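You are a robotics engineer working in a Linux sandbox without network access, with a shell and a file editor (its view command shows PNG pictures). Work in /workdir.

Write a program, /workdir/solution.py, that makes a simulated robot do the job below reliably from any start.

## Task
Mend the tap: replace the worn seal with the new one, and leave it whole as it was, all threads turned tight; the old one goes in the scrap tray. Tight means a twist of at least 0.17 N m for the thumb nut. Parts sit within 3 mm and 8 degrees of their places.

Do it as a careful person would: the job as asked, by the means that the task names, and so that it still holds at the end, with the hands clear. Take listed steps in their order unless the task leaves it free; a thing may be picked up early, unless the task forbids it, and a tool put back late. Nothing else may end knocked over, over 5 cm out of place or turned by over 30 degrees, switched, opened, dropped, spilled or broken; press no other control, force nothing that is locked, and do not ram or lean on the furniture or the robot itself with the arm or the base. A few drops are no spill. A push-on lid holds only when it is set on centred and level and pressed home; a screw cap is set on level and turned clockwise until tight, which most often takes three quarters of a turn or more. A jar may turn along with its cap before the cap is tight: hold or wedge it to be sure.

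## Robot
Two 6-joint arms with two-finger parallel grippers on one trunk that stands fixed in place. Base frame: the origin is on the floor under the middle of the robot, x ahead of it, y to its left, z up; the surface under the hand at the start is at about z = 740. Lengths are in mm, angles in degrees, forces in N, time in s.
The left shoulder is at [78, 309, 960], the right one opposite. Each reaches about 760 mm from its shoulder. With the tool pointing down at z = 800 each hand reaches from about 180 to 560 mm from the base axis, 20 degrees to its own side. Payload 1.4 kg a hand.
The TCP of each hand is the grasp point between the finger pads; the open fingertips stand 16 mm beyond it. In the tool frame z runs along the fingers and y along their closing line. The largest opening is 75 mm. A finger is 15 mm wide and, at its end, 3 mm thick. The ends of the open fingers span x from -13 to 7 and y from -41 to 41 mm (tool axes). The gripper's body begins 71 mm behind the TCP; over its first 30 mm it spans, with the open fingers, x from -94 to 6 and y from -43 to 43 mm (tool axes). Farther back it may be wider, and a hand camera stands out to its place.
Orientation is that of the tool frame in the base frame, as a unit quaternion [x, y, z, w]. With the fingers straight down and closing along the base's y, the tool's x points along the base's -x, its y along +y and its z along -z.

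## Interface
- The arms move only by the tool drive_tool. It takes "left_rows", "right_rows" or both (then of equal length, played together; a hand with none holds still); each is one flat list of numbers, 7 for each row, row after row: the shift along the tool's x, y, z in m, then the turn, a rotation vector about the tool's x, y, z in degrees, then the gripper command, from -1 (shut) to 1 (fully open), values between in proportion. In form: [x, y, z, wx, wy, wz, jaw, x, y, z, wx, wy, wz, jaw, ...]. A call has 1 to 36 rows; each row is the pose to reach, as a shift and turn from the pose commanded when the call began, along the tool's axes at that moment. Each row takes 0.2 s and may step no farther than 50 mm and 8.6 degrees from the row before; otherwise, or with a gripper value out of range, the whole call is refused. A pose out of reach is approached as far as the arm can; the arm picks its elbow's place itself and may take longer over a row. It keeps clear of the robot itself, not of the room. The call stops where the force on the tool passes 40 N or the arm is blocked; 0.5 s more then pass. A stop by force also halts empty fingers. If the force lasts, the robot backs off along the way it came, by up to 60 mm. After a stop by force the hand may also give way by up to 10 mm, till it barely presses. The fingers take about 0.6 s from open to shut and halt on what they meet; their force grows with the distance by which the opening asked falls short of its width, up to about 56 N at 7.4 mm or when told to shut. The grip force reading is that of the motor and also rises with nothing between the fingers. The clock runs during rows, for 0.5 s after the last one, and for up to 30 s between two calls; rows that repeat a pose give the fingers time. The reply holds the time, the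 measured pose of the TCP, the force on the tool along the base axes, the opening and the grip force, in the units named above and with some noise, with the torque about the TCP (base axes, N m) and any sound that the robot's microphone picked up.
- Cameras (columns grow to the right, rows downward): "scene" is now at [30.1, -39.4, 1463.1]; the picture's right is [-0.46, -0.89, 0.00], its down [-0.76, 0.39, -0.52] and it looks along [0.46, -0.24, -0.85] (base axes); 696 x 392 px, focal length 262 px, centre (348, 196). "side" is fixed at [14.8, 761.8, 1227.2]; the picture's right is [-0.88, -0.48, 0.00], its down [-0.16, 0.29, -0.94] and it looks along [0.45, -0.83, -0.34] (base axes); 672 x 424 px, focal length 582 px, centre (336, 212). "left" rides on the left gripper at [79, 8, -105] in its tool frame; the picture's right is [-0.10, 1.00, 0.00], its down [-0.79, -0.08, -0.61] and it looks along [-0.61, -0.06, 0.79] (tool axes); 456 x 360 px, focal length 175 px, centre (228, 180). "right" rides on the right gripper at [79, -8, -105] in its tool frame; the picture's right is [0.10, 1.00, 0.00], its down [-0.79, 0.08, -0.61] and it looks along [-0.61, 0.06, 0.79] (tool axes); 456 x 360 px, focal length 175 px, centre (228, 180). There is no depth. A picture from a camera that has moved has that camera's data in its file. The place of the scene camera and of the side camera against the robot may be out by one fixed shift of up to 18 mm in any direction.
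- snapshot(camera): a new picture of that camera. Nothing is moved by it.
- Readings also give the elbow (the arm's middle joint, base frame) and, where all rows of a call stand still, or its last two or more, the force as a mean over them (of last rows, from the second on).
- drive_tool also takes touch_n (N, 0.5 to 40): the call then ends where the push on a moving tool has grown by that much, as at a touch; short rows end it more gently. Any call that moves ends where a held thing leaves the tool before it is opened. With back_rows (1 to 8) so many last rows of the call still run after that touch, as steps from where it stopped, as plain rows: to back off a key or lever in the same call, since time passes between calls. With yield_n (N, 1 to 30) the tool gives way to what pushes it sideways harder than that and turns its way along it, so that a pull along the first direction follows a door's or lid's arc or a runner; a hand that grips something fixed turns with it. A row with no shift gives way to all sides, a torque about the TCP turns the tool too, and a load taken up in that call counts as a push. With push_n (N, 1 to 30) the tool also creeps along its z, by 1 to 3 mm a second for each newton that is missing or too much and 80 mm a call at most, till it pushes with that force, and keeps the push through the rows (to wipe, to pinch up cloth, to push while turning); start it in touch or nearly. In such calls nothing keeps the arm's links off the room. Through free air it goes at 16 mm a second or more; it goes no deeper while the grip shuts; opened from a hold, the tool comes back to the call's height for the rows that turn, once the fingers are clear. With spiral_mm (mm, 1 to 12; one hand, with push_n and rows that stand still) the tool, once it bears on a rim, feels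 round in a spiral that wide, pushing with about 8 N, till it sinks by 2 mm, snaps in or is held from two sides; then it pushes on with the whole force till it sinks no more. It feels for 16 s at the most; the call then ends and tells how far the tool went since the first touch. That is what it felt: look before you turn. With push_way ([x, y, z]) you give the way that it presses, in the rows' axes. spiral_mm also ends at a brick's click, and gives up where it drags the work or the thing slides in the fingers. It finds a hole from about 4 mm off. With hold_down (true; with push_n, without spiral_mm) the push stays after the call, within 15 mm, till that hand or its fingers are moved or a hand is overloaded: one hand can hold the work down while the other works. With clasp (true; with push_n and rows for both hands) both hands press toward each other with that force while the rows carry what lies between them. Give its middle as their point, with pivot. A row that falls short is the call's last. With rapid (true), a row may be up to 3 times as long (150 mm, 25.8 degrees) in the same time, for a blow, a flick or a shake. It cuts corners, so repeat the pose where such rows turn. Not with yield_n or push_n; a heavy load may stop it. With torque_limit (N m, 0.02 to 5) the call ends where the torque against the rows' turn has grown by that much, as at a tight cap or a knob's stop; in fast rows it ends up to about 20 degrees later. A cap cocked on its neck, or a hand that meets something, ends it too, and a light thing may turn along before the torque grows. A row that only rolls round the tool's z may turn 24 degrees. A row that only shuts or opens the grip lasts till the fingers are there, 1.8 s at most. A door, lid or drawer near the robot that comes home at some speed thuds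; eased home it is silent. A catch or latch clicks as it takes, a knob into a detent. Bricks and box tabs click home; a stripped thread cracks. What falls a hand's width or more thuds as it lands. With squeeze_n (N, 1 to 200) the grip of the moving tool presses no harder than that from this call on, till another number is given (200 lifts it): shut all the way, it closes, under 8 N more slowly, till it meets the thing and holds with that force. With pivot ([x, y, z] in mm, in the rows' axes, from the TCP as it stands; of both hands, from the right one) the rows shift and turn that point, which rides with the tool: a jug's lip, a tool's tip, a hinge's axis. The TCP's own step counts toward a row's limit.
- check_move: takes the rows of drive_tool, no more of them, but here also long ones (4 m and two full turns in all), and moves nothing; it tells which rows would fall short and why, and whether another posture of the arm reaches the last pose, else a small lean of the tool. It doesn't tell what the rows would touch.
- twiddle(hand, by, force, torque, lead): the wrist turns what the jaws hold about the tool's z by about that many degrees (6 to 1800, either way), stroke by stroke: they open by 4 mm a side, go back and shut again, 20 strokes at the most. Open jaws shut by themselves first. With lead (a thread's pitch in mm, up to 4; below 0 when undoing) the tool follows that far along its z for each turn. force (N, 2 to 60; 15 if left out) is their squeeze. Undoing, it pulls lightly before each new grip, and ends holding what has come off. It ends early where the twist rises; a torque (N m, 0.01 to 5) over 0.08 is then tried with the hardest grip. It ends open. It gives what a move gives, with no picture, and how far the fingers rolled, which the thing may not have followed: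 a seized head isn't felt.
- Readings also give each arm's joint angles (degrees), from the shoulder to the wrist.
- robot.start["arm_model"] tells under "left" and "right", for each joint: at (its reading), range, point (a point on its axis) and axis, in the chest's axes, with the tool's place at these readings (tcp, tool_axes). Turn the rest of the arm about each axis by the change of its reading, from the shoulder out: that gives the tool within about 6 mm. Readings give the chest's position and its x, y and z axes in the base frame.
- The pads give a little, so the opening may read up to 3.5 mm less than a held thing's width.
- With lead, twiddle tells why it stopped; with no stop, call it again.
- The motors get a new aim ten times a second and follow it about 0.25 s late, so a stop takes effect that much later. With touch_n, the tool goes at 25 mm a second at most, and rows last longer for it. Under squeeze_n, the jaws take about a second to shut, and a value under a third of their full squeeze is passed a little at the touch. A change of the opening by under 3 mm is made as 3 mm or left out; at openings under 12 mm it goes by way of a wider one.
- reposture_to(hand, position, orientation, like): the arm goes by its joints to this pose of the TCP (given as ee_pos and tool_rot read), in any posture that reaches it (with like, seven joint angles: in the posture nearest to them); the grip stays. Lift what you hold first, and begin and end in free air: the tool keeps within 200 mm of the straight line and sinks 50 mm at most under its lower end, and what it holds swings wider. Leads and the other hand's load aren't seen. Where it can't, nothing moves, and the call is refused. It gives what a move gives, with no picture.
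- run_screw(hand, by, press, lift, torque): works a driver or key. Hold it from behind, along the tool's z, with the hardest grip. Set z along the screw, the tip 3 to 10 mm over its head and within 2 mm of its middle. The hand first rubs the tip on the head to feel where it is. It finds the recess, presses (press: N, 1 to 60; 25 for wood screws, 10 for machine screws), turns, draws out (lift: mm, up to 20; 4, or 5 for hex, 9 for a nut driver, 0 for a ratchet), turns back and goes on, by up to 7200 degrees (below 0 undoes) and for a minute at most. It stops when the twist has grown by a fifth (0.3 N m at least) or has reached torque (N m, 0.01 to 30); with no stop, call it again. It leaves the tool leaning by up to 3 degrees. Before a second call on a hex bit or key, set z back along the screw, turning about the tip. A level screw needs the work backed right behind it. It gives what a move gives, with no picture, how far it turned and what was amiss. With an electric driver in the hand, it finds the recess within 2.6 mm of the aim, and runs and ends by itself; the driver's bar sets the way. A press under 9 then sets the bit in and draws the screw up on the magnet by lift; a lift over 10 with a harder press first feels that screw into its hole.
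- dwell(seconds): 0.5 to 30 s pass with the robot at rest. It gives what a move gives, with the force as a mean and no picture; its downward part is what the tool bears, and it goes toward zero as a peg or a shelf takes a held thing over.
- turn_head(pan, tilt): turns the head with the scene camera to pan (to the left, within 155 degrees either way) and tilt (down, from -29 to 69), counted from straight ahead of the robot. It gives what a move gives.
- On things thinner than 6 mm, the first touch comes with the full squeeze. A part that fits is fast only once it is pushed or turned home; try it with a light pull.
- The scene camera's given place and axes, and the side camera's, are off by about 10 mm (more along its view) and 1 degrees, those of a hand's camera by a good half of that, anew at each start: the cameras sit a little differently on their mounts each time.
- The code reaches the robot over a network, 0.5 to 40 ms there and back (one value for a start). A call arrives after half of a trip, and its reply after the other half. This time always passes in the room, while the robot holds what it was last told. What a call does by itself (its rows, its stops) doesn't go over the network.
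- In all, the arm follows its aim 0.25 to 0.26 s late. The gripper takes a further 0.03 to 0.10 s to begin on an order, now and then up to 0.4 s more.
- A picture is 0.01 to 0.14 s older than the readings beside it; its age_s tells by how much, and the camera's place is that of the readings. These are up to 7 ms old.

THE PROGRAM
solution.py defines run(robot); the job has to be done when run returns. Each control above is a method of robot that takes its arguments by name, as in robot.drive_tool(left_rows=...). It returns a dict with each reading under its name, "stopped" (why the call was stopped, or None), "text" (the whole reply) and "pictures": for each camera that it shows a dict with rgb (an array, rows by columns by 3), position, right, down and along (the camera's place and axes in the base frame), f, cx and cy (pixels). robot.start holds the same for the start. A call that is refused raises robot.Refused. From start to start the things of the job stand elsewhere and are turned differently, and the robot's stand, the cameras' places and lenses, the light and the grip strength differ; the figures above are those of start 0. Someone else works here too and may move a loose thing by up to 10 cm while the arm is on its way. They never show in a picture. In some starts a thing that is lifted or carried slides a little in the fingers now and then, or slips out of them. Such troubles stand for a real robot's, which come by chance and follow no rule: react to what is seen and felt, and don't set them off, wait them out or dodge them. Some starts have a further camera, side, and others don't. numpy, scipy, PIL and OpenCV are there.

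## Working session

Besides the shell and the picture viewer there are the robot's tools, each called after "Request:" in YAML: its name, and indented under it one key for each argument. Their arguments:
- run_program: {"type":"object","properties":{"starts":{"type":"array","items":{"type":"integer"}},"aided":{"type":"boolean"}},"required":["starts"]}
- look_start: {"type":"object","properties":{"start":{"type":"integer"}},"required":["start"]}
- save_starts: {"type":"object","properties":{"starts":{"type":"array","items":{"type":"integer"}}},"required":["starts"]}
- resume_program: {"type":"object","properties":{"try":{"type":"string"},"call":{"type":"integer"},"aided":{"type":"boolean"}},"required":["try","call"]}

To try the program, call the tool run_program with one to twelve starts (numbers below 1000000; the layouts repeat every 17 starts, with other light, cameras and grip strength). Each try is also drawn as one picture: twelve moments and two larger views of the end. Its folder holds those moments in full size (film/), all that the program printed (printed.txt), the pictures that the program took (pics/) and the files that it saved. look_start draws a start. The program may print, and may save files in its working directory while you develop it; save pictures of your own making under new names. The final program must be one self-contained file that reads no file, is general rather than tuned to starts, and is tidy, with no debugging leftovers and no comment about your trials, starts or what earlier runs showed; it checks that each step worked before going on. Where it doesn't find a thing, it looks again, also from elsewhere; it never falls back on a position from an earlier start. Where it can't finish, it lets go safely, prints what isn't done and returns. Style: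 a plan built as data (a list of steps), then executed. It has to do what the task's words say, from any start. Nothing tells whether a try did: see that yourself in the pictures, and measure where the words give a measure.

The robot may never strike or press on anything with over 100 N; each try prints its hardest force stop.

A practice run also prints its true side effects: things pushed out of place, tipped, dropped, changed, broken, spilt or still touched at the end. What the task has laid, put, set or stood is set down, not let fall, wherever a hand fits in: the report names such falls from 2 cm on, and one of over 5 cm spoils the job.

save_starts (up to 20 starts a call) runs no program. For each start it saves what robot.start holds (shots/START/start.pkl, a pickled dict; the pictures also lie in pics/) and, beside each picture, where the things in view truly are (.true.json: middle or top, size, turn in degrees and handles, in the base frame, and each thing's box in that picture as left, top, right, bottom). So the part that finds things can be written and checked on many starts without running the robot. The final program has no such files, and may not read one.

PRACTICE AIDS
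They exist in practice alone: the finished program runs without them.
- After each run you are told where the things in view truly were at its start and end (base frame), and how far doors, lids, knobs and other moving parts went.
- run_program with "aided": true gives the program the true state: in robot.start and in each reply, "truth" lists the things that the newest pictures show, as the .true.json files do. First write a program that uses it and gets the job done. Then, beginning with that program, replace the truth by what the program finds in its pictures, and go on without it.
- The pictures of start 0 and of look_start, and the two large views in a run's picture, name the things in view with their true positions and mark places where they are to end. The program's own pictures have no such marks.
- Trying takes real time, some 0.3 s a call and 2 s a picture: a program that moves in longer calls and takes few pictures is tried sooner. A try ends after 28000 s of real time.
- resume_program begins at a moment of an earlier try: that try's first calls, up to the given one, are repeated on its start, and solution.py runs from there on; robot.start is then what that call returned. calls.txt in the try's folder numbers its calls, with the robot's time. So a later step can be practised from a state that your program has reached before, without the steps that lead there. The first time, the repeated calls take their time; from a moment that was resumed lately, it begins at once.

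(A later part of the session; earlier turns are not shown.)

```bash
cd /workdir && cat src/e_rig*
```

```text
# ---------------------------------------------------------------- what is known

UPRIGHT = (0, 0, 0)


@dataclass
class Kind:
    """How a sort of thing looks and how it is taken."""
    solids: list
    size: float  # its footprint in square mm
    turns: int  # after how many degrees it looks the same again; 0 if it is round
    tint: str = None  # the colour by which a small thing is picked out
    plain: np.ndarray = None  # rings of points on its top, where that is even and its underside is not
    rests: tuple = (UPRIGHT,)  # the turns after which it can come to lie
    topple: float = 40  # from how far off such a rest it falls into it
    point: tuple = (0, 0, 0)  # the point of it that comes between the pads
    pad: tuple = (0, 0, 0)  # the point of the hand that comes there
    floor: float = 2  # how far the fingertips stay above its underside
    sides: tuple = None  # the only headings from which it can be taken
    width: float = 0
    gape: float = 0
    squeeze: float = 200
    weight: float = 0
    play: float = 0.6  # how far off its middle it may sit in the tap
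    sink: float = 2.5  # how far past its entry it goes without a push
    push: tuple = (3, 9)  # the least and the greatest force with which it is pressed home
    pull: float = 10  # the greatest force with which it is drawn out
    loose: tuple = None  # how well its pose in the tap is known, if that helps to tell where a hand is
    parking: tuple = (-80, 130)  # where it is best put aside, on the left half of the board

    def __post_init__(self):
        self.points = np.vstack([solid.points for solid in self.solids])
        self.height = self.points[:, 2].max()

    def span(self, T):
        """How low and how high it reaches at a pose."""
        heights = apply(T, self.points)[:, 2]
        return heights.min(), heights.max()

    def lying(self, site, R):
        """Its pose when it lies over a point of its support, turned by R."""
        x, y, _ = R @ self.points.mean(0)
        return pose(site - np.array([x, y, self.span(pose(R=R))[0] - self.span(np.eye(4))[0]]), R)

    def hold(self, yaw, tilt, T=np.eye(4)):
        """The hand's pose in the thing's frame, when it takes the thing at T with its fingers closing level."""
        hand = hand_pose(apply(T, self.point), yaw, tilt) @ inv(pose(self.pad))
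        lowest = apply(hand @ inv(PADS), [(x, 0, FINGERTIP) for x in FINGER[0][1:3]])[:, 2].min()
        return inv(T) @ raised(hand, max(0, self.span(T)[0] + self.floor - lowest))

    def girth(self, hold):
        """How wide it is between the fingers in a hold, and the point of it that is midway between them."""
        return (self.height, self.height / 2 * UP) if abs(hold[2, 1]) > 0.9 else (self.width, self.point)


SEAL_KIND = dict(rests=(UPRIGHT, (0, 90, 0)), point=(0, 0, 5), pad=(1.7, 0, 7), floor=5.2, width=36, gape=52,
                 squeeze=45, play=0, sink=-1, push=(18, 24), pull=22)
KINDS = {
    'stand': Kind(STAND, 16500, 180),
    'tray': Kind(TRAY, 9000, 180),
    'nut': Kind(NUT, 450, 0, 'brass', NUT_TOP, rests=(UPRIGHT, (0, 39, 0), (0, 90, 0), (0, 180, 0)), topple=19,
                point=(0, 0, 11), floor=2.5, width=24, gape=42, squeeze=45, weight=0.4,
                loose=(0.15, 0.15, 0.8, 0.3, 0.3, 0.01), parking=(-90, 175)),
    'flange': Kind(FLANGE, 5000, 180, rests=(UPRIGHT, (0, 106, 0)), point=(0, 0, 38), width=18, gape=42,
                   weight=3.0, loose=(0.5, 0.5, 0.15, 0.1, 0.1, 0.6), parking=(75, 140)),
    'body': Kind(BODY, 3200, 360, point=(-5.5, 0, 18), sides=(90, -90), width=58, gape=WIDEST, weight=3.6,
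                 parking=(0, 145)),
    'new seal': Kind(SEAL, 750, 0, 'white', **SEAL_KIND),
    'worn seal': Kind(SEAL, 750, 0, 'brass', **SEAL_KIND),
}
LOOSE_BOARD = (1.5, 1.5, 0.3, 0.05, 0.05, 0.05)
LOOSE_STAND = (0.1, 0.1, 0.1, 0.03, 0.03, 0.03)
FIRST_DOUBTS = np.r_[np.tile([1.0, 2, 3, 3, 2, 2], 2), 12, 12, 10, 2, 2, 1.5, 1]


class Part:
    """A loose thing. Its place is its pose in the frame of its holder: a hand, a part or (None) the board.

    home is its pose in the whole tap, entry the height at which it meets the studs or its seat.
    """

    def __init__(self, name, kind, place, holder=None, home=None, entry=None):
        self.name, self.kind, self.solids = name, KINDS[kind], KINDS[kind].solids
        self.place, self.holder, self.home, self.entry = place, holder, home, entry
        self.stray = False  # whether it lies where it was found after a search

    @property
    def pose(self):
        return self.place if self.holder is None else self.holder.pose @ self.place

    @property
    def tipped(self):
        return lean_of(self.pose) > 25

    @property
    def top(self):
        return self.kind.span(self.pose)[1]

    @property
    def gripped(self):
        return isinstance(self.holder, Arm) and self.holder.opening > 6

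    def put(self, T, holder):
        self.place, self.holder = T if holder is None else inv(holder.pose) @ T, holder


class Rig:
    """The arms, the parts, and a Kalman filter over the joints' reading errors, the board and the stand."""

    BOARD_AT, STAND_AT = slice(12, 16), slice(16, 19)

    def __init__(self, robot):
        self.robot = robot
        self.state = np.zeros(19)
        self.spread = np.diag(np.square(FIRST_DOUBTS))
        self.arms = self.left, self.right = Arm(self, 'left', 0), Arm(self, 'right', 1)
        self.stand = Part('stand', 'stand', np.eye(4))
        self.tray = Part('tray', 'tray', None)
        parts = [self.stand, self.tray, Part('new seal', 'new seal', None, None, flat(0, 0, 46), 48.5)]
        parts += [Part(name, kind, home, self.stand, home, entry) for name, kind, home, entry in [
            ('worn seal', 'worn seal', flat(0, 0, 46), 48.5), ('body', 'body', flat(0, 0, 50), STUD_TOP),
            ('flange', 'flange', flat(0, 0, 84), STUD_TOP), ('left nut', 'nut', flat(*STUDS[0], 93), STUD_TOP),
            ('right nut', 'nut', flat(*STUDS[1], 93), STUD_TOP)]]
        self.parts = {part.name: part for part in parts}

    def believe(self, state):
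        self.state = state
        x, y, yaw = state[self.STAND_AT]
        self.stand.place = flat(x, y, 0, yaw)

    @property
    def board(self):
        return flat(*self.state[self.BOARD_AT])

    def view(self, arm):
        """The board's pose in the frame of a hand's camera."""
        return arm.mount @ inv(arm.pose)

    def others(self, *but):
        return [part for part in self.parts.values() if part not in but and part.place is not None]

    def mounted(self):
        return [part for part in self.others() if part.holder is self.stand]

    def things(self, view, *but):
        """What may hide something in a picture."""
        return ([(part.solids, view @ part.pose) for part in self.others(*but)]
                + [(fingers(arm.opening), view @ arm.pose) for arm in self.arms])

    def snapshot(self, camera):
        return Picture(self.robot.snapshot(camera=camera)['pictures'][camera])

    def sight(self, pic, arm, part, loose):
        """Correct the filter by the edges of a part or (None) the board, which may be off its place by loose."""
        def expected():
            return self.view(arm) if part is None else self.view(arm) @ part.pose

        guess, state, J = expected(), self.state, np.zeros((6, 19))
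        for i in [*range(19)[arm.errors], *range(12, 19)]:
            self.believe(state + 0.01 * np.eye(19)[i])
            J[:, i] = gap(expected(), guess) / 0.01
        self.believe(state)
        spread = J @ self.spread @ J.T + spread_of(loose, self.view(arm))
        fit = best_fit(pic, BOARD if part is None else part.solids, guess, spread, self.things(self.view(arm), part))
        if fit.score > (0.5 if part in (None, self.stand) else 0.65):
            kalman = self.spread @ J.T @ np.linalg.inv(spread)
            for _ in range(3):
                self.believe(state + kalman @ (gap(fit.T, expected()) + J @ (self.state - state)))
            after = np.linalg.inv(np.linalg.inv(spread) + 0.3 * fit.gain)
            self.spread = self.spread - kalman @ (spread - after) @ kalman.T
        return fit

    def look(self, arm):
        """Take a picture with a hand's camera and learn from it where the hand truly is."""
        pic = self.snapshot(arm.side)
        arm.read(arm.inverse(pic.read @ arm.mount_read, arm.q)[0])
        drift = np.minimum(0.03 * arm.travel, 0.8) + 0.1 * np.minimum(arm.travel + 0.5, 1.2)
        arm.travel = np.zeros(6)
        state, spread, trials = self.state, self.spread, []
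        for doubt, shove, cost in (0, 0.1, 0), (0.7, 0.1, 0.02), (0.7, 5, 0.06):
            self.believe(state)
            self.spread = spread.copy()
            self.spread[arm.errors, arm.errors] += np.diag((doubt + drift) ** 2)
            self.spread[self.STAND_AT, self.STAND_AT] += np.diag([1, 1, 0.25]) * shove ** 2
            fits = [self.sight(pic, arm, None, LOOSE_BOARD), self.sight(pic, arm, self.stand, LOOSE_STAND)]
            score = sum(fit.score * fit.count for fit in fits) / max(sum(fit.count for fit in fits), 1)
            trials.append((score - cost, self.state, self.spread))
            if score > 0.82:
                break
        pic.score, state, self.spread = max(trials, key=lambda trial: trial[0])
        self.believe(state)
        for part in self.mounted():
            if part.kind.loose:
                self.sight(pic, arm, part, part.kind.loose)
        return pic

    def calibrate(self, arm, pic):
        """Find where the wide open fingers are in the camera's frame; gives the score."""
        spread = spread_of([3, 3, 3, 0.4, 0.4, 0.4], np.eye(3))
        shifts = itertools.product((0, -8, 8), (0, -6, 6), (0, -10, 10))
        fits = [Fit(pic, fingers(WIDEST), pose(shift) @ arm.mount_read, spread) for shift in shifts]
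        best = max(fits, key=lambda fit: fit.score)
        best = Fit(pic, fingers(WIDEST), pose(best.T[:3, 3], arm.mount_read[:3, :3]), spread)
        if best.score > arm.mount_score - 0.05:
            arm.mount, arm.mount_score = best.T, best.score
            arm.travel += 10
        return best.score

    def locate(self, part, pic, view, guess, spread):
        """Fit a part near a guess with this covariance, both in the board's frame; gives its pose and the score."""
        others = self.things(view, part)
        fit = best_fit(pic, part.solids, view @ guess, both(view) @ spread @ both(view).T, others)
        score = fit.score * min(fit.count / 20, 1)
        if part.kind.plain is not None and lean_of(guess) < 20:
            score -= 1.5 * max(unevenness(pic, apply(fit.T, part.kind.plain), others) - 0.18, 0)
        return inv(view) @ fit.T, score

    def blots(self, pic, view, part=None):
        """What a picture shows beside the known things: on the board, or anywhere near if the part sought is brass."""
        but = [other for other in self.parts.values() if part and part in (other, other.holder)]
        camera = inv(view)
        rays = pic.ray(np.moveaxis(np.indices(pic.size), 0, -1).swapaxes(0, 1)) @ camera[:3, :3].T
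        P = camera[:2, 3] - rays[..., :2] * camera[2, 3] / np.minimum(rays[..., 2:], -1e-3)
        board = uncovered(pic, self.things(view, *but)) & (np.abs(P) < (127, 347)).all(-1)
        if board.sum() < 500:
            return []
        green = greenness(pic.image)
        filled = board & (green < 0.5 * np.median(green[board]))
        if part and part.kind.tint == 'brass':
            alike = [(other.solids, view @ other.pose) for other in self.others(part) if other.kind.tint == 'brass']
            filled |= brassy(pic.image) & uncovered(pic, alike) & (np.abs(P + (45, 0)) < (220, 450)).all(-1)
        _, _, stats, middles = cv2.connectedComponentsWithStats(np.uint8(filled))
        blots = [Blot(pic, view, *blot) for blot in zip(middles[1:], stats[1:, cv2.CC_STAT_AREA]) if blot[1] > 12]
        return [blot for blot in blots if blot.area > 130]

    def search(self, part, pic, view, rests=None):
        """Look for a part that stands on the board, or lies anywhere in these ways; gives the score and its pose."""
        kind, relief, matches = part.kind, Relief(self.others(part), 0), []
        riders = [(other.solids, view @ other.pose) for other in self.others() if other.holder is part]
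        for blot in self.blots(pic, view, part):
            if not (0.45 if kind.tint else 0.2) * kind.size < blot.area < 3 * kind.size:
                continue
            levels = np.unique(relief.height) if rests and kind.tint else []
            levels = {0, *(z for z in levels if z < STUD_TOP and relief.under(blot.point(z + 10)[None]) == z)}
            for z, rest in itertools.product(levels, rests or [UPRIGHT]):
                turns = 360 if norm(rest) % 180 else kind.turns
                site = blot.point(z + 10) - 10 * UP
                poses = [kind.lying(site, rot(yaw * UP) @ rot(rest)) for yaw in range(0, turns or 1, 10)]
                turned = [sweep(pic, part.solids, view, T, 5 if kind.tint else 36, riders) for T in poses]
                matches += [(*match, turns) for match in sorted(turned, key=lambda match: -match[0])[:4]]
        best = 0.0, None
        for _, guess, turns in sorted(matches, key=lambda match: -match[0])[:12]:
            spread = np.diag(np.square([2.5, 2.5, 0.5, 0.2, 0.2, 5 if turns else 0.01]))
            T, score = self.locate(part, pic, view, guess, spread)
            if score > best[0] and tinted(pic, kind, view @ T):
                best = score, nudge(guess, gap(T, guess) * (1, 1, 0, 0, 0, 1))
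        return best


def tinted(pic, kind, T):
    """Whether a small thing at T in the camera's frame has its colour."""
    inside = apply(T, 0.75 * kind.points + 0.25 * kind.points.mean(0))
    red, green, blue = np.median(pic.sample(pic.project(inside)[None])[0], 0)
    if kind.tint == 'brass':
        return red > 1.6 * blue and 0.55 * red < green < 1.5 * red
    return kind.tint is None or (red < 1.6 * blue and green < 1.3 * red and red > 35)
```

```bash
cd /workdir && cat src/f_hands*
```

```text
# ---------------------------------------------------------------- finding, taking and putting

BENCH = 752.0  # about the height of the board's top, which is then measured
TRUNK = (205.0, 885.0)  # a hand's camera stays ahead of this x of the base frame, or above this z
TALLEST = 58.0  # no loose part is taller; a hand stays above this till it has seen what lies below
HEADROOM = 16.0  # how far above everything a hand travels
CARRY = 118.0  # the height at which a part clears the studs
EASE = [(65, BENT), (100, 50), (100, STRAIGHT)]  # how far a hand may be turned aside, and the least bend of its elbow
SWINGS = np.array([0, 15, -15, 30, -30, 45, -45, 60, -60, 75, -75])


class Hands(Rig):
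    """Finding, taking, carrying and setting down."""

    def __init__(self, robot):
        super().__init__(robot)
        self.lost = {}  # the parts that are missing, and where they last were

    # ---- finding

    def overview(self):
        """A picture of the head camera past the resting hands, and the board's pose in that camera's frame."""
        for arm in self.arms:
            self.rest(arm)
        for pan, tilt in (0, 50), (15, 42), (-15, 58):
            self.robot.turn_head(pan=pan, tilt=tilt)
            pic = self.snapshot('scene')
            rows, columns = np.nonzero((greenness(pic.image) > 0.25) & (pic.image[..., 1] > 1.1 * pic.image[..., 2]))
            rays = pic.ray(np.c_[columns, rows]) @ pic.read[:3, :3].T
            P = pic.read[:2, 3] + rays[:, :2] * (BENCH - pic.read[2, 3]) / np.minimum(rays[:, 2:], -0.01)
            P = P[(P[:, 0] > 100) & (norm(P) < 1000)]
            if len(P) > 3000:
                P = P[(np.abs(P - np.median(P, 0)) < (220, 520)).all(1)]
                view = inv(pic.read) @ flat(*np.percentile(P, (1, 99), 0).mean(0), BENCH)
                fit = Fit(pic, BOARD, view, spread_of([20, 30, 12, 1, 1, 3], view))
                if fit.score > 0.5:
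                    return pic, fit.T
        raise Trouble('the board is not in sight')

    def find(self, part, pic, view, rests=None):
        """Look in a picture for a part; gives whether it is there."""
        score, T = self.search(part, pic, view, rests)
        if score < 0.52:
            return False
        part.put(T @ flat(0, 0, 0, 180 * (part.kind.turns == 180 and abs(yaw_of(T)) > 90)), None)
        return True

    def find_tap(self):
        """Find the board and the stand with the head camera; gives its picture and the board's pose in it."""
        pic, view = self.overview()
        if not self.find(self.stand, pic, view):
            raise Trouble('the tap is not in sight')
        board, stand = pic.read @ view, self.stand.pose
        self.believe(np.r_[self.state[:12], board[:3, 3], yaw_of(board), stand[:2, 3], yaw_of(stand)])
        self.spread = np.diag(np.square(FIRST_DOUBTS))
        return pic, view

    def find_fallen(self, part, pic, view):
        """Look whether a part has fallen into the tap or into the tray."""
        places = [] if part.home is None else [(self.stand, part.home, (0.5, 0.5, 3)),
                                               (self.stand, raised(part.home, 7), (0.5, 0.5, 3)),
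                                               (self.tray, flat(0, 0, TRAY_FLOOR), (12, 15, 1))]
        before = part.holder, part.place
        for holder, place, doubt in (place for place in places if place[0].place is not None):
            part.holder, part.place = holder, place
            T, score = self.locate(part, pic, view, part.pose, np.diag(np.square([*doubt, 0.2, 0.2, 0.2])))
            if score > 0.72 and tinted(pic, part.kind, view @ T):
                part.put(flat(*T[:3, 3], yaw_of(T)), holder)
                return True
        part.holder, part.place = before
        return False

    def lose(self, part):
        """Note that a part is missing; till it is found, the hands keep clear of its place in the tap."""
        self.lost.setdefault(part, None if part.place is None else part.pose[:3, 3])
        part.holder, part.place = None, None
        if part.home is not None:
            part.holder, part.place = self.stand, flat(*part.home[:2, 3], part.entry)

    def sites(self, part):
        """Where to look for a missing part: where it last was, where the head sees it, then all over the board."""
        if self.lost[part] is not None:
            yield self.lost[part]
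        score, T = self.search(part, *self.overview(), part.kind.rests)
        if score > 0.5:
            yield T[:3, 3]
        yield from np.array([(x, y, 0) for x in (-80, 70) for y in (270, 130, 0, -130, -270)], float)

    def peer(self, site, swing=0, hiding=()):
        """Hold a hand over a site, so that these parts do not hide it; gives a picture and the board's pose in it.

        Gives None if no hand can do that.
        """
        T, relief = pose(site), Relief(self.others(), 12, TALLEST)
        for arm in sorted(self.arms, key=lambda arm: norm(arm.offset(T))):
            jaw = None if self.load_of(arm) else WIDEST
            for tilt in (5, 20, 35):
                hand = hand_pose(site, arm.heading(T) + swing, tilt)
                hand = raised(hand, HEADROOM - relief.room(apply(hand, self.cloud(arm, jaw))))
                view = arm.mount @ inv(hand)
                seen = unhidden(apply(view, [site]), [(part.solids, view @ part.pose) for part in hiding], 4)
                if seen.all() and arm.bend(hand) > STRAIGHT:
                    self.travel(arm, hand, jaw)
                    pic = self.look(arm)
                    self.scan(pic, self.view(arm))
                    return pic, self.view(arm)
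        return None

    def identify(self, part, first):
        """Tell how a part lies from a first sight of it and up to three more; gives whether it is there."""
        top = apply(part.pose, part.kind.points.mean(0))[:2].tolist() + [part.top]
        more = (self.peer(np.array(top), swing, self.others(part)) for swing in (40, -40, 0, 80, -80))
        sights = [first, *itertools.islice(filter(None, more), 3)]
        finds = [self.search(part, *sight, [rest]) for sight in sights for rest in part.kind.rests]
        spread, best = np.diag(np.square([1.5, 1.5, 0.5, 0.2, 0.2, 2])), (0.5, None)
        for guess in (T for score, T in finds if score > 0.5):
            fits = [self.locate(part, *sight, guess, spread) for sight in sights]
            merit = np.mean([score - norm(gap(T, guess)[:3]) / 50 for T, score in fits])
            if merit > best[0]:
                best = merit, nudge(guess, np.median([gap(T, guess) for T, _ in fits], 0) * (1, 1, 0, 0, 0, 1))
        if best[1] is not None:
            part.put(best[1], None)
        return best[1] is not None

    def seek(self, part):
        """Look for a missing part till a hand has seen it from near."""
        for sight in filter(None, map(self.peer, self.sites(part))):
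            if (self.find_fallen(part, *sight)
                    or self.find(part, *sight, part.kind.rests) and self.identify(part, sight)):
                del self.lost[part]
                part.stray = True
                return
            self.lose(part)
        raise Trouble(f'the {part.name} is nowhere to be seen')

    def scan(self, pic, view):
        """Find again what someone has moved, if a picture shows a thing where none should be."""
        blots, spread = self.blots(pic, view), np.diag(np.square([1.5, 1.5, 0.5, 0.2, 0.2, 1.5]))
        for part in self.others(self.stand):
            least = min(0.25 * part.kind.size + 150, 700)
            odd = any(norm(blot.point(10) - part.pose[:3, 3]) < 150 and blot.area > least for blot in blots)
            if part.holder is None and odd and self.locate(part, pic, view, part.pose, spread)[1] < 0.7:
                score, T = self.search(part, pic, view)
                if score > 0.75 and norm(gap(T, part.pose)[:2]) > 8:
                    part.put(T, None)

    def observe(self, part, arm, doubt):
        """Look at a part that is not in the hand; gives how far it is from where it was believed to be."""
        before, pic = part.pose, self.look(arm)
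        if pic.score < 0.45:
            raise Lost(self.stand)
        self.scan(pic, self.view(arm))
        doubt, height = (0.3 + part.kind.play, 1.5) if part.holder is self.stand else (doubt, 0.5)
        turn = doubt if part.kind.turns or part.tipped else 0.01
        T, score = self.locate(part, pic, self.view(arm), part.pose,
                               np.diag(np.square([doubt, doubt, height, 0.2, 0.2, turn])))
        if score >= (0.5 if part.holder is None else 0.4):
            part.put(nudge(part.pose, gap(T, part.pose) * (1, 1, 1, 0, 0, 1)), part.holder)
        elif part.holder is not self.stand:
            raise Lost(part)
        return norm(gap(part.pose, before) * (1, 1, 0, 1, 1, bool(part.kind.turns)))

    def inspect(self, part, z=None):
        """See how a part lies in the fingers; z is its height, where it rests on something. Gives the picture."""
        arm = part.holder
        self.check_hold(part)
        pic, fits = self.look(arm), []
        for doubt, cost in (0.3 if z is None else 1.5, 0), (2.5, 0.05), (6.0, 0.1):
            spread = spread_of([doubt, 0.6, doubt, 0.6, 1.5 * doubt + 0.3, 0.6], arm.pose)
            spread[5, 5] += doubt ** 2 if part.kind.turns else 0
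            lever = np.eye(6)
            lever[:3, 3:] = np.radians(np.cross(np.eye(3), part.pose[:3, 3] - arm.pose[:3, 3])).T
            spread, guess = lever @ spread @ lever.T, part.pose
            if z is not None:
                gain = spread[2] / (spread[2, 2] + 0.1)
                guess, spread = nudge(guess, gain * (z - guess[2, 3])), spread - np.outer(gain, spread[2])
            T, score = self.locate(part, pic, self.view(arm), guess, spread)
            fits.append((score - cost, T))
            if score > 0.8:
                break
        score, T = max(fits, key=lambda fit: fit[0])
        if score > 0.55:
            part.put(T, arm)
        return pic

    def check_hold(self, part):
        if not part.gripped:
            raise Lost(part)

    # ---- planning

    def holds(self, part, goals, tilts):
        """The ways to take a part where it is, the easiest first: an arm, and its hand's pose in the part's frame."""
        T, kind, options = part.pose, part.kind, []
        for arm in filter(goals.get, goals):
            ahead, far = arm.heading(T) - yaw_of(T), max(norm(arm.offset(T)), norm(arm.offset(goals[arm][0])))
            for yaw, tilt in itertools.product(kind.sides or ahead + SWINGS, tilts):
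                effort = abs(tilt - 20) / 10 + abs(wrapped(yaw - ahead)) / 40 + far / 40
                options.append((effort, arm, kind.hold(yaw, tilt)))
        options.sort(key=lambda option: option[0])
        for margin in (6, 2):
            relief, cloud = Relief(self.others(part), margin), hand_cloud(kind.gape)
            yield from ((arm, hold) for _, arm, hold in options if self.workable(arm, T, hold, relief, cloud))

    def workable(self, arm, T, hold, relief, cloud, ease=EASE[-1]):
        """Whether the open hand has room round a part at T, and reaches it there and well above it."""
        hand, rise = T @ hold, min(CARRY + 14 - T[2, 3], TALLEST + HEADROOM)
        x, _, z = apply(self.board @ hand, CAMERA)
        return (abs(wrapped(yaw_of(hand) - arm.heading(hand))) < ease[0] and (x > TRUNK[0] or z > TRUNK[1])
                and relief.room(apply(hand, cloud)) > 0.5
                and arm.bend(hand) > ease[1] and arm.bend(raised(hand, rise)) > STRAIGHT)

    def spots(self, part, near, margin=18):
        """Places on the board that leave a margin round a part, the best first."""
        tight, wide = Relief(self.others(part), margin), Relief(self.others(part), 40)
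        options = []
        for x, y in itertools.product(range(-90, 91, 15), range(-315, 316, 15)):
            for yaw in (0, 90, -90) if part.kind.turns else (0,):
                P = apply(flat(x, y, 0, yaw), part.kind.points[::4])
                if (np.abs(P[:, :2]) + margin < (130, 350)).all() and tight.under(P).max() <= 0:
                    crowding = 120 * np.mean(wide.under(P) > 0)
                    options.append((norm(np.subtract((x, y), near)) + crowding + abs(yaw) / 3, (x, y, 0, yaw)))
        return [flat(*spot) for _, spot in sorted(options)]

    def fitting(self, part, arm, hold, goals, relief, ease=EASE[-1], yaws=None):
        """The first of the goals at which a part in this hold can be put; a round part is turned to suit the hand."""
        cloud = hand_cloud(part.kind.gape)
        for goal in goals:
            turns = np.array(yaws or arm.heading(goal) + SWINGS) - yaw_of(goal @ hold)
            for turn in [0] if part.kind.turns else turns:
                turned = nudge(goal, np.r_[0, 0, 0, turn * UP])
                if self.workable(arm, turned, hold, relief, cloud, ease):
                    return turned
        return None

    def plan(self, part, goals, tilts=range(10, 41, 5), yaws=None, ignore=None):
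        """An arm, a hold and a goal for moving a part, or None; goals holds the poses to choose from for each arm."""
        relief = Relief(self.others(part, ignore), 6)
        holds = list(itertools.islice(self.holds(part, goals, tilts), 40))
        for ease, (arm, hold) in itertools.product(EASE, holds):
            if arm.bend(part.pose @ hold) > ease[1]:
                goal = self.fitting(part, arm, hold, goals[arm], relief, ease, yaws)
                if goal is not None:
                    return arm, hold, goal
        return None

    def plan_righting(self, part):
        """An arm, a hold and a goal that turn a fallen part toward its feet as far as a hand can, or None.

        If the fingers have no room for that, the part is taken by its faces and laid in the open.
        """
        T, kind, options, tilts = part.pose, part.kind, [], np.linspace(-38, 38, 7)
        relief, tight, cloud = Relief(self.others(part), 6), Relief(self.others(part), 2), hand_cloud(kind.gape)
        rests, yaws = norm(np.array(kind.rests)), np.degrees(np.arctan2(T[1, 2], T[0, 2])) + np.arange(0, 360, 22.5)
        for arm in self.arms:
            places = self.turning_places(part, arm, relief, cloud)
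            for yaw, first, back in itertools.product(yaws, tilts, (0, 2.5)):
                hold = kind.hold(yaw, first, T) @ pose((0, 0, -back))
                skew, near = abs(hold[2, 1]), min(solid.distance(apply(hold, cloud)).min() for solid in part.solids)
                if not 0.46 < skew < 0.98 and near > 1 and self.workable(arm, T, hold, tight, cloud):
                    cramped = relief.room(apply(T @ hold, cloud)) < 0.5
                    for last in tilts:
                        turned = hand_pose(UPRIGHT, 0, last) @ inv(hold)
                        off = np.abs(rests - lean_of(turned))
                        strain = back + (abs(first - 15) + abs(last - 15)) / 8 + 60 * cramped
                        effort = rests[off.argmin()] + off.min() / 3 + 250 * skew + strain
                        options += [(effort, arm, hold, turned, places)] * int(off.min() < kind.topple)
        for _, arm, hold, turned, places in sorted(options, key=lambda option: option[0]):
            for place in places:
                goal = kind.lying(place[:3, 3], (place @ turned)[:3, :3])
                if self.workable(arm, goal, hold, relief, cloud):
                    return arm, hold, goal
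        return None

    def turning_places(self, part, arm, relief, cloud):
        """Free places with a heading for the hand, first those at which it can tilt farthest for another turn."""
        places = [flat(*spot[:3, 3], arm.heading(spot) + swing)
                  for spot in self.spots(part, (-80, arm.sign * 200))[:60:5] for swing in (0, 45, -45, 88, -88)]
        holds = [hand_pose((0, 0, 14), 0, tilt) for tilt in (-38, -25, 25, 38)]
        return sorted(places, key=lambda place: -sum(self.workable(arm, place, hold, relief, cloud) for hold in holds))

    # ---- moving

    def load_of(self, arm):
        return next((part for part in self.parts.values() if part.holder is arm), None)

    def cloud(self, arm, jaw=None):
        """Points all over a hand and what it holds, in the hand's frame."""
        load = self.load_of(arm)
        hand = hand_cloud(max(arm.opening, jaw or 0))
        return hand if load is None else np.vstack([hand, apply(load.place, load.kind.points)])

    def resting(self, arm):
        """Where a hand waits, in the base frame."""
        return hand_pose((290, arm.sign * 380, 970), 0, 10)

    def rest(self, arm):
        if norm(gap(self.board @ arm.pose, self.resting(arm))[:3]) > 50:
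            self.cross(arm, inv(self.board) @ self.resting(arm))

    def travel(self, arm, goal, jaw=None):
        """Send the other hand out of the way, and go to a pose."""
        self.rest(self.right if arm is self.left else self.left)
        self.cross(arm, goal, jaw)

    def hover(self, arm, goal, jaw=None):
        """Travel to a pose, or to so far above it that no loose part can be in the way."""
        lowest = apply(goal, self.cloud(arm, jaw))[:, 2].min()
        self.travel(arm, raised(goal, max(0, TALLEST + HEADROOM - lowest)), jaw)

    def cross(self, arm, goal, jaw=None):
        """Go up, across and down to a pose, high enough to clear all that stands on the board."""
        if arm.stale:
            self.withdraw(arm)
        if norm(gap(goal, arm.pose)) < 15:
            return arm.move(goal, step=8, jaw=jaw)
        relief, cloud = Relief(self.others(self.load_of(arm)), 12, TALLEST), self.cloud(arm, jaw)
        up, down = [arm.q], [arm.must_reach(goal)]
        for z in np.arange(min(arm.pose[2, 3], goal[2, 3]), 280, 10):
            up, down = up + arm.climb(up[-1], z)[1:], down + arm.climb(down[-1], z)[1:]
            across = glide(up[-1], down[-1])
            if all(relief.room(apply(arm.pose_at(q), cloud)) > HEADROOM - 1 for q in across):
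                arm.follow(up[1:])
                arm.follow(across, down[-2::-1], jaw=jaw)
                arm.trusted = arm.trail.copy()
                return
        raise Trouble(f'the {arm.side} hand finds no free way')

    def crowded(self, part, points):
        """Whether something loose, other than the part, stands where these points are."""
        return Relief(self.others(part, self.stand, *self.mounted()), 0).room(points) < -4

    def take(self, part, arm, hold):
        """Take hold of a part and lift it free; gives False, with nothing touched, if things are found moved."""
        def over(clear):
            return raised(part.pose @ hold, part.top + clear - (part.pose @ hold)[2, 3])

        kind, (width, middle) = part.kind, part.kind.girth(hold)
        self.hover(arm, over(28), kind.gape)
        if self.observe(part, arm, 6) > 15 or self.crowded(part, apply(part.pose @ hold, hand_cloud(kind.gape))):
            return False
        arm.move(over(14), step=10)
        if self.observe(part, arm, 2) > 8:
            return False
        arm.settle(over(14), 2.5, 3)
        arm.move(raised(part.pose @ hold, 4), step=6, free=False)
        if self.observe(part, arm, 2) > 8:
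            return False
        arm.settle(arm.above(part.pose @ hold, 4), 1.0, 1.5, tries=6)
        arm.settle(part.pose @ hold, 1.5, 0.9)
        if norm(gap(arm.pose, part.pose @ hold)[:3]) > 4.5:
            raise Trouble(f'the fingers do not get round the {part.name}')
        arm.grip(0, squeeze_n=kind.squeeze)
        if abs(arm.opening - width + 2) > 5:
            raise Trouble(f'the fingers missed the {part.name}')
        mounted, z = part.holder is self.stand, part.pose[2, 3]
        part.put(part.pose, arm)
        part.place[1, 3] -= apply(part.place, middle)[1]
        self.inspect(part, z)
        self.lift(part, part.entry + 10 if mounted else z + 20)
        return True

    def lift(self, part, z):
        """Draw a held part straight up to a height, pulling harder while it stays."""
        arm = part.holder
        goal = raised(arm.pose, z - part.pose[2, 3])
        for pull in (0, 2, 4, 7, 10, 14, 18, 22):
            arm.load = part.kind.weight + pull
            arm.move(goal, step=4, free=False)
            self.check_hold(part)
            if part.pose[2, 3] > z - 7:
                arm.load = part.kind.weight
                return arm.move(raised(goal, 4), step=4)
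            if pull >= part.kind.pull:
                break
        raise Trouble(f'the {part.name} does not come free')

    def release(self, part, holder, z):
        """Let go of a part that rests at the height z, and rise off it."""
        arm, T, top = part.holder, part.pose, part.top
        arm.load = 0.0
        arm.grip(part.kind.gape)
        part.put(flat(*T[:2, 3], z, yaw_of(T)), holder)
        arm.move(raised(arm.pose, top + 18 - arm.pose[2, 3]), step=8)

    def set_down(self, part, goal, holder=None):
        """Carry a held part to a pose, lower it till it rests and let go."""
        arm = part.holder
        self.inspect(part)
        self.hover(arm, raised(goal, 20) @ inv(part.place))
        self.scan(self.inspect(part), self.view(arm))
        if self.crowded(part, apply(goal @ inv(part.place), self.cloud(arm, part.kind.gape))):
            raise Trouble(f'the place for the {part.name} is taken')
        arm.move(raised(goal, 20) @ inv(part.place), step=12)
        self.inspect(part)
        arm.move(raised(goal, 5) @ inv(part.place), step=5, free=False)
        for arm.load in (0.0, -2.0, -4.0):
            arm.move(raised(goal, -2.5) @ inv(part.place), step=2.5, free=False)
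            self.check_hold(part)
            if part.kind.span(part.pose)[0] < part.kind.span(goal)[0] + 2.5:
                break
        else:
            raise Trouble(f'the {part.name} does not come down')
        self.release(part, holder, goal[2, 3])
        if lean_of(goal) < 5:
            self.observe(part, arm, 4)
            part.stray = False
        else:
            self.lose(part)
            self.seek(part)

    def withdraw(self, arm):
        """Raise a hand clear of the work, with the part that it holds if that is free."""
        part, arm.trail = self.load_of(arm), arm.trusted.copy()
        if part is not None and part.gripped and self.engaged(part):
            try:
                self.lift(part, part.entry + 10)
            except Trouble:
                if part.gripped and self.engaged(part):
                    self.release(part, self.stand, part.pose[2, 3])
        if not self.load_of(arm) and arm.jaw == 0 and arm.opening > 5:
            arm.grip(min(arm.opening + 12, WIDEST))
        arm.load = part.kind.weight if self.load_of(arm) and part.gripped else 0.0
        arm.follow(arm.climb(arm.q, 170)[1:])
        if self.load_of(arm) and not part.gripped:
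            self.lose(part)
        if arm.stale:
            arm.reset(arm.forward(arm.drive(arm.q, 0))[0])

    def engaged(self, part):
        """Whether a part is on the studs or in its seat."""
        return norm(gap(part.pose, self.stand.pose @ part.home)[:2]) < 10 and part.pose[2, 3] < part.entry + 3
```

```bash
cd /workdir && cat src/g_job*
```

```text
# ---------------------------------------------------------------- the job

PITCH = 1.0
THREAD_START = 99.2  # the height at which a nut begins to grip its thread
NUT_GAPE = 34.0
TWIST = 0.33  # N m; the 0.17 that is asked, and room for the joints' friction in the reading
# Where a part is tried when it does not go on, along and across the hand's heading.
SHIFTS = [(0, 0), (1.2, 0), (-1.2, 0), (0, 0.9), (0, -0.9), (2.3, 0), (-2.3, 0),
          *itertools.product((1.2, -1.2, 2.3, -2.3), (0.9, -0.9))]


class Thread:
    """Turning a nut on its stud, a quarter turn at a stroke, with the hand of that side."""

    def __init__(self, rig, nut):
        self.rig, self.nut = rig, nut
        self.arm = rig.left if nut.home[1, 3] > 0 else rig.right
        self.low, self.high = (-82, 8) if self.arm is rig.left else (-8, 82)
        self.yaw = self.hold = None
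        self.bend = np.zeros(6)  # how the joints' reading errors change for each degree of a stroke
        self.idle = []  # the twist read while the nut runs freely

    @property
    def height(self):
        return self.nut.place[2, 3]

    def lean(self, least=28):
        """Lean the hand as its reach needs, and at least so far that it clears the nozzle; gives the tilt."""
        options, yaws = [], np.linspace(self.low, self.high, 3)
        for tilt in range(least, 53, 2):
            self.hold = self.nut.kind.hold(0, tilt)
            low, high = (self.arm.bend(*(self.hand(yaw, z) for yaw in yaws)) for z in (95, CARRY + 15))
            options += [(max(BENT - low, 0) + 3 * max(tilt - 42, 0), tilt)] * int(high > STRAIGHT)
        if not options:
            raise Trouble(f'the {self.nut.name} is out of reach')
        self.hold = self.nut.kind.hold(0, min(options)[1])
        return min(options)[1]

    def hand(self, yaw, z=None):
        """The hand's pose on the nut, when that is at height z."""
        return self.rig.stand.pose @ flat(*self.nut.home[:2, 3], self.height if z is None else z, yaw) @ self.hold

    def measure(self, doubt=0.7):
        """Look where the hand is, and how high the nut is on its stud; gives how well the nut is seen."""
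        rig, nut = self.rig, self.nut
        pic = rig.look(self.arm)
        if pic.score < 0.45:
            raise Lost(rig.stand)
        spread = np.diag(np.square([0.3, 0.3, doubt, 0.1, 0.1, 0.01]))
        T, score = rig.locate(nut, pic, rig.view(self.arm), nut.pose, spread)
        if score > 0.5:
            nut.place = flat(*nut.home[:2, 3], T[2, 3])
        return score

    def centre(self, yaw):
        """Turn the open fingers to a yaw and bring them evenly round the nut."""
        if yaw != self.yaw:
            self.turn(yaw, NUT_GAPE)
        self.measure()
        self.arm.settle(self.hand(yaw), 1.5, 1.5, 4)
        if norm(gap(self.arm.pose, self.hand(yaw))[:3]) > 4.5:
            raise Trouble(f'the fingers do not get round the {self.nut.name}')

    def approach(self, first, last):
        """Bring the open fingers round the nut, and learn the arm's errors along a stroke."""
        self.lean()
        self.yaw = last
        self.rig.travel(self.arm, raised(self.hand(last), 28), NUT_GAPE)
        if self.measure(2.0) < 0.4 and self.measure(4.0) < 0.4:
            raise Lost(self.nut)
        self.arm.settle(raised(self.hand(last), 22), 2.0, 4)
        self.arm.move(self.hand(last), step=6, free=False)
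        self.centre(last)
        error = self.arm.error.copy()
        self.centre(first)
        self.bend = (self.arm.error - error) / (first - last)

    def turn(self, yaw, jaw, **options):
        """Set the fingers, then turn the hand about the stud to a yaw; shut fingers aim a little low."""
        arm, path = self.arm, [self.arm.q]
        for step in np.linspace(self.yaw, yaw, int(abs(yaw - self.yaw) / 11.3) + 2)[1:]:
            q = arm.must_reach(raised(self.hand(step), -1.0 * (jaw == 0)), path[-1])
            path.append(q - self.bend * (step - self.yaw))
        arm.follow(path[1:], jaw=jaw, free=jaw > 0, rapid=True, **options)
        self.rig.state[arm.errors] += self.bend * (yaw - self.yaw)
        self.yaw = yaw

    def stroke(self, first, last, squeeze):
        """Turn the nut, taking a new grip unless the hand is at the first yaw."""
        if self.yaw != first:
            self.turn(first, NUT_GAPE)
            if not self.arm.settle(self.hand(first), 2.2, 1.8, 6, tries=4):
                self.centre(first)
        self.turn(last, 0, squeeze_n=squeeze)
        if self.arm.opening < self.nut.kind.width - 6:
            raise Trouble(f'the fingers missed the {self.nut.name}')
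        self.nut.place[2, 3] = np.clip(self.height + PITCH * (last - first) / 360, self.nut.home[2, 3], THREAD_START)

    def pull(self):
        """Pull lightly at the nut; gives whether it came off."""
        arm, before = self.arm, self.arm.pose
        for arm.load in (0.4, 2.5, 5.0):
            arm.move(raised(before, 14), step=5, free=False)
            if gap(arm.pose, before)[2] > 8:
                self.nut.put(arm.pose @ inv(before) @ self.nut.pose, arm)
                arm.load = self.nut.kind.weight
                return True
        arm.load = 0.0
        arm.move(raised(before, -1), step=5, free=False)
        return False

    def undo(self):
        """Turn the nut off; it ends in the fingers."""
        self.approach(self.low, self.high)
        for count in range(1, 45):
            self.stroke(self.low, self.high, 200)
            lifted = gap(self.arm.pose, self.hand(self.high))[2] > 3.5
            if (lifted or self.height > THREAD_START - 0.1) and self.pull():
                return
            if count % 7 == 0:
                self.centre(self.low)
        raise Trouble(f'the {self.nut.name} does not come off')

    def start(self):
        """Give a held nut, which has just been set on its stud, its first turn."""
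        nut, arm = self.nut, self.arm
        hold = inv(nut.place)
        self.hold, self.yaw = flat(0, 0, 0, -yaw_of(hold)) @ hold, self.high
        arm.load = 0.0
        nut.place, nut.holder = flat(*nut.home[:2, 3], THREAD_START), self.rig.stand
        self.stroke(self.high, self.low, nut.kind.squeeze)
        self.lean()
        self.centre(self.high)

    def run_down(self):
        """Run the nut down with a light grip, which slips once it is seated."""
        home = self.nut.home[2, 3]
        for count in range(1, 50):
            self.stroke(self.high, self.low, 25)
            self.idle.append(self.arm.torque[2])
            stiff = self.idle[-1] > np.median(self.idle) + 0.11
            if count % 7 == 0 or self.height < home + (1.6 if stiff else 0.1):
                self.centre(self.high)
                if self.height < home + (1.6 if stiff else 0.5):
                    return
        raise Trouble(f'the {self.nut.name} does not run down')

    def tighten(self):
        """Turn the nut with the hardest grip, a little at a time, till the twist is there."""
        for _ in range(10):
            for yaw in np.arange(self.high - 7.5, self.low - 1, -7.5):
                self.turn(yaw, 0, squeeze_n=200)
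                if self.arm.torque[2] > np.median(self.idle) + TWIST:
                    return
            self.centre(self.high)
        raise Trouble(f'the {self.nut.name} does not get tight')

    def leave(self):
        """Let go, check that the nut is down on the flange, and rise off it."""
        self.arm.grip(NUT_GAPE)
        self.measure()
        self.arm.move(raised(self.arm.pose, 35), step=8)
        if self.height > self.nut.home[2, 3] + 2:
            raise Trouble(f'the {self.nut.name} is not down on the flange')


class Mender(Hands):
    """The steps of the job. Each may be begun again after trouble, and goes on from what is known by then."""

    def __init__(self, robot):
        super().__init__(robot)
        self.threads = {part: Thread(self, part) for part in self.parts.values() if part.kind is KINDS['nut']}

    def parking(self, part, anywhere=False):
        """For each arm, the best places to put a part aside, or else a choice from all over the board."""
        x, y = part.kind.parking
        spots = {arm: self.spots(part, (x, y * arm.sign), 6 if anywhere else 18) for arm in self.arms}
        return {arm: some[::len(some) // 80 + 1] if anywhere else some[:25] for arm, some in spots.items()}

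    def put_aside(self, part):
        """Set a held part on a free place of the board, on its feet if the hold allows it."""
        arm, spots = part.holder, self.parking(part)[part.holder]
        spots += [part.kind.lying(spot[:3, 3], part.pose[:3, :3]) for spot in spots]
        goal = self.fitting(part, arm, inv(part.place), spots, Relief(self.others(part), 6, -6))
        if goal is None:
            raise Trouble(f'there is no room for the {part.name}')
        self.set_down(part, goal)

    def fetch(self, part, goals, **options):
        """Take a part in such a way that it can be put at one of the goals; gives that goal, or None.

        A part that has fallen over is first stood up again.
        """
        for _ in range(7):
            tipped = part.tipped
            plan = self.plan_righting(part) if tipped else self.plan(part, goals(), **options)
            if plan is None:
                return None
            if self.take(part, *plan[:2]):
                if not tipped:
                    return plan[2]
                self.set_down(part, plan[2])
        raise Lost(part)

    def stow(self, part):
        """Move a part to one of the best free places, or else to any; gives whether there is a way."""
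        for anywhere in False, True:
            goal = self.fetch(part, lambda: self.parking(part, anywhere))
            if goal is not None:
                self.set_down(part, goal)
                return True
        return False

    def bring(self, part, goals, **options):
        """Fetch a part for its goal; where no hand can do that, it is first put where one can."""
        goal = self.fetch(part, goals, **options)
        if goal is None:
            place, holder, stops = part.place, part.holder, []
            for spot in self.spots(part, (-80, -self.board[1, 3]))[:60:3]:
                part.put(spot, None)
                stops += [spot] * (len(stops) < 5 and self.plan(part, goals(), **options) is not None)
            part.place, part.holder = place, holder
            stop = self.fetch(part, lambda: dict.fromkeys(self.arms, stops))
            if stop is not None:
                self.set_down(part, stop)
                goal = self.fetch(part, goals, **options)
        if goal is None:
            raise Trouble(f'the {part.name} is out of reach')
        return goal

    def insert(self, part, goal):
        """Set a held part on the studs or its seat, turned as at the goal; gives the hand's pose for each height."""
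        arm, turns = part.holder, part.kind.turns or 1
        yaw = turns * round(yaw_of(inv(self.stand.pose) @ goal) / turns)

        def hand(z):
            return self.stand.pose @ flat(*part.home[:2, 3], z, yaw) @ inv(part.place)

        self.inspect(part)
        self.travel(arm, hand(part.entry + 14))
        tops = [part.entry + 0.5]
        for shift in SHIFTS:
            aside = pose(rot(yaw_of(arm.pose) * UP)[:, :2] @ shift)
            for _ in range(3):
                self.inspect(part)
                before = arm.pose
                aim = arm.above(aside @ hand(part.entry), 4)
                aimed = arm.settle(aim, 0.7, 2.0, 0.6 if part.kind.turns else 4, part.place[:3, 3], 6, 0)
                if aimed and norm(gap(arm.pose, before)[:3]) < 4:
                    break
            arm.dip(part.pose[2, 3] - part.entry + part.kind.sink + 6.5)
            self.inspect(part)
            if part.pose[2, 3] < np.mean(tops) - part.kind.sink:
                return hand
            tops.append(min(part.pose[2, 3], part.entry + 3))
            arm.move(arm.above(arm.pose, 10), step=4, free=False)
        raise Trouble(f'the {part.name} does not go on')

    def press(self, part, hand):
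        """Push a held part home, and harder as long as it is not seen to be there."""
        arm, home, (least, most) = part.holder, part.home[2, 3], part.kind.push
        arm.move(hand(home + 2), step=3, free=False)
        for force in range(0, most + 1, 3):
            arm.load = -force
            try:
                arm.move(hand(home - 2), step=2, free=False)
            except Stopped:
                break
            if force >= least:
                self.inspect(part)
                if part.pose[2, 3] < home + 1.2:
                    break
        self.check_hold(part)
        if part.pose[2, 3] > home + 8:
            raise Trouble(f'the {part.name} jams')

    def seated(self, part):
        return part.holder is self.stand and part.place[2, 3] < part.home[2, 3] + 1.3 + 2.5 * part.kind.play

    # ---- the steps

    def survey(self, _):
        for arm in self.arms:
            arm.reset(self.resting(arm))
        pic, view = self.find_tap()
        unseen = [part for part in (self.tray, self.parts['new seal']) if not self.find(part, pic, view)]
        for arm in (self.right, self.left):
            self.rest(self.right)
            for place in (-100, arm.sign * 190, 100), (-75, arm.sign * 160, 70), (-60, arm.sign * 220, 70):
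                arm.move(hand_pose(place, 0, 10), step=30, turn=8, jaw=WIDEST)
                self.calibrate(arm, self.snapshot(arm.side))
                self.look(arm)
                if arm.mount_score > 0.85 and place[2] < 100:
                    break
        for part in unseen:
            self.lose(part)
            self.seek(part)

    def unscrew(self, nut):
        if nut.holder is self.stand:
            self.threads[nut].undo()
            self.put_aside(nut)
        self.retrieve(nut)

    def retrieve(self, nut):
        """Put a fallen nut in order if a hand can get at it by now; on the tap it cannot stay."""
        if nut.stray and not self.stow(nut) and nut.pose[2, 3] > 40:
            raise Trouble(f'there is no way to get the {nut.name} off the tap')

    def take_off(self, part):
        if (part.tipped or part.pose[2, 3] > 2.5) and not self.stow(part):
            raise Trouble(f'there is no way to put the {part.name} aside')

    def scrap(self, part):
        if part.holder is not self.tray:
            goal = self.bring(part, lambda: dict.fromkeys(self.arms, [raised(self.tray.pose, TRAY_FLOOR)]),
                              tilts=range(10, 31, 5))
            arm, goal = part.holder, inv(self.tray.pose) @ goal
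            self.hover(arm, raised(self.tray.pose @ goal, 45) @ inv(part.place))
            while self.observe(self.tray, arm, 5) > 15:
                goal = self.fitting(part, arm, inv(part.place), [raised(self.tray.pose, TRAY_FLOOR)],
                                    Relief(self.others(part), 6, -6))
                if goal is None:
                    raise Trouble('the tray has been moved away')
                self.hover(arm, raised(goal, 45) @ inv(part.place))
                goal = inv(self.tray.pose) @ goal
            self.set_down(part, self.tray.pose @ goal, self.tray)

    def mount(self, part):
        if not self.seated(part):
            homes = [part.home @ flat(0, 0, 0, yaw) for yaw in range(0, 360, part.kind.turns or 360)]
            goal = self.bring(part, lambda: dict.fromkeys(self.arms, [self.stand.pose @ home for home in homes]))
            arm, home = part.holder, part.home[2, 3]
            hand = self.insert(part, goal)
            self.press(part, hand)
            part.put(hand(home) @ part.place, arm)
            self.release(part, self.stand, home + 0.7)
            self.observe(part, arm, 1)
            if not self.seated(part):
                raise Trouble(f'the {part.name} does not go home')
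        part.place[2, 3] = part.home[2, 3]

    def screw(self, nut):
        thread = self.threads[nut]
        if nut.holder is self.stand:
            thread.approach(thread.high, thread.low)
        else:
            goal = self.bring(nut, lambda: {thread.arm: [self.stand.pose @ nut.home]}, tilts=[thread.lean(22)],
                              yaws=[yaw_of(self.stand.pose) + thread.high], ignore=self.parts['flange'])
            self.insert(nut, goal)
            thread.start()
        thread.run_down()
        thread.tighten()
        thread.leave()

    def stand_clear(self, _):
        for arm in self.arms:
            self.rest(arm)

    # ---- trouble

    def recover(self, trouble, part):
        """Get both hands clear and empty, and look anew for what is lost and for the part that gave trouble."""
        for arm in self.arms:
            self.withdraw(arm)
        if isinstance(trouble, Lost) and trouble.part is self.stand:
            self.find_tap()
        elif isinstance(trouble, Lost) and not trouble.part.gripped:
            self.lose(trouble.part)
        if part is not None and part.holder is None:
            self.lose(part)
        for lost in list(self.lost):
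            self.seek(lost)
        for load in filter(None, map(self.load_of, self.arms)):
            self.put_aside(load)

    def attempt(self, action, name):
        """Do a step of the plan, beginning it again after trouble; gives whether it is done."""
        part, trouble = self.parts.get(name), None
        for _ in range(6):
            try:
                if trouble:
                    self.recover(trouble, part)
                getattr(self, action)(part)
                return True
            except (Trouble, self.robot.Refused) as caught:
                trouble = caught
                print(f'{describe(action, name)}: {trouble}')
        return False

    def give_up(self):
        """Put down what is held and get the hands clear, as far as that can be done."""
        for arm in self.arms:
            try:
                self.withdraw(arm)
                if self.load_of(arm):
                    self.put_aside(self.load_of(arm))
                self.rest(arm)
            except (Trouble, self.robot.Refused) as trouble:
                print(f'clearing the {arm.side} hand: {trouble}')


PLAN = [
    ('survey', None),
    ('unscrew', 'left nut'),
    ('unscrew', 'right nut'),
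    ('take_off', 'flange'),
    ('take_off', 'body'),
    ('scrap', 'worn seal'),
    ('retrieve', 'left nut'),
    ('retrieve', 'right nut'),
    ('mount', 'new seal'),
    ('mount', 'body'),
    ('mount', 'flange'),
    ('screw', 'left nut'),
    ('screw', 'right nut'),
    ('stand_clear', None),
]


def describe(action, name):
    return action.replace('_', ' ') + (f' the {name}' if name else '')


def run(robot):
    mender = Mender(robot)
    for done, step in enumerate(PLAN):
        if not mender.attempt(*step):
            mender.give_up()
            print('Not done: ' + ', '.join(describe(*step) for step in PLAN[done:]))
            return
    print('The tap is mended.')
```

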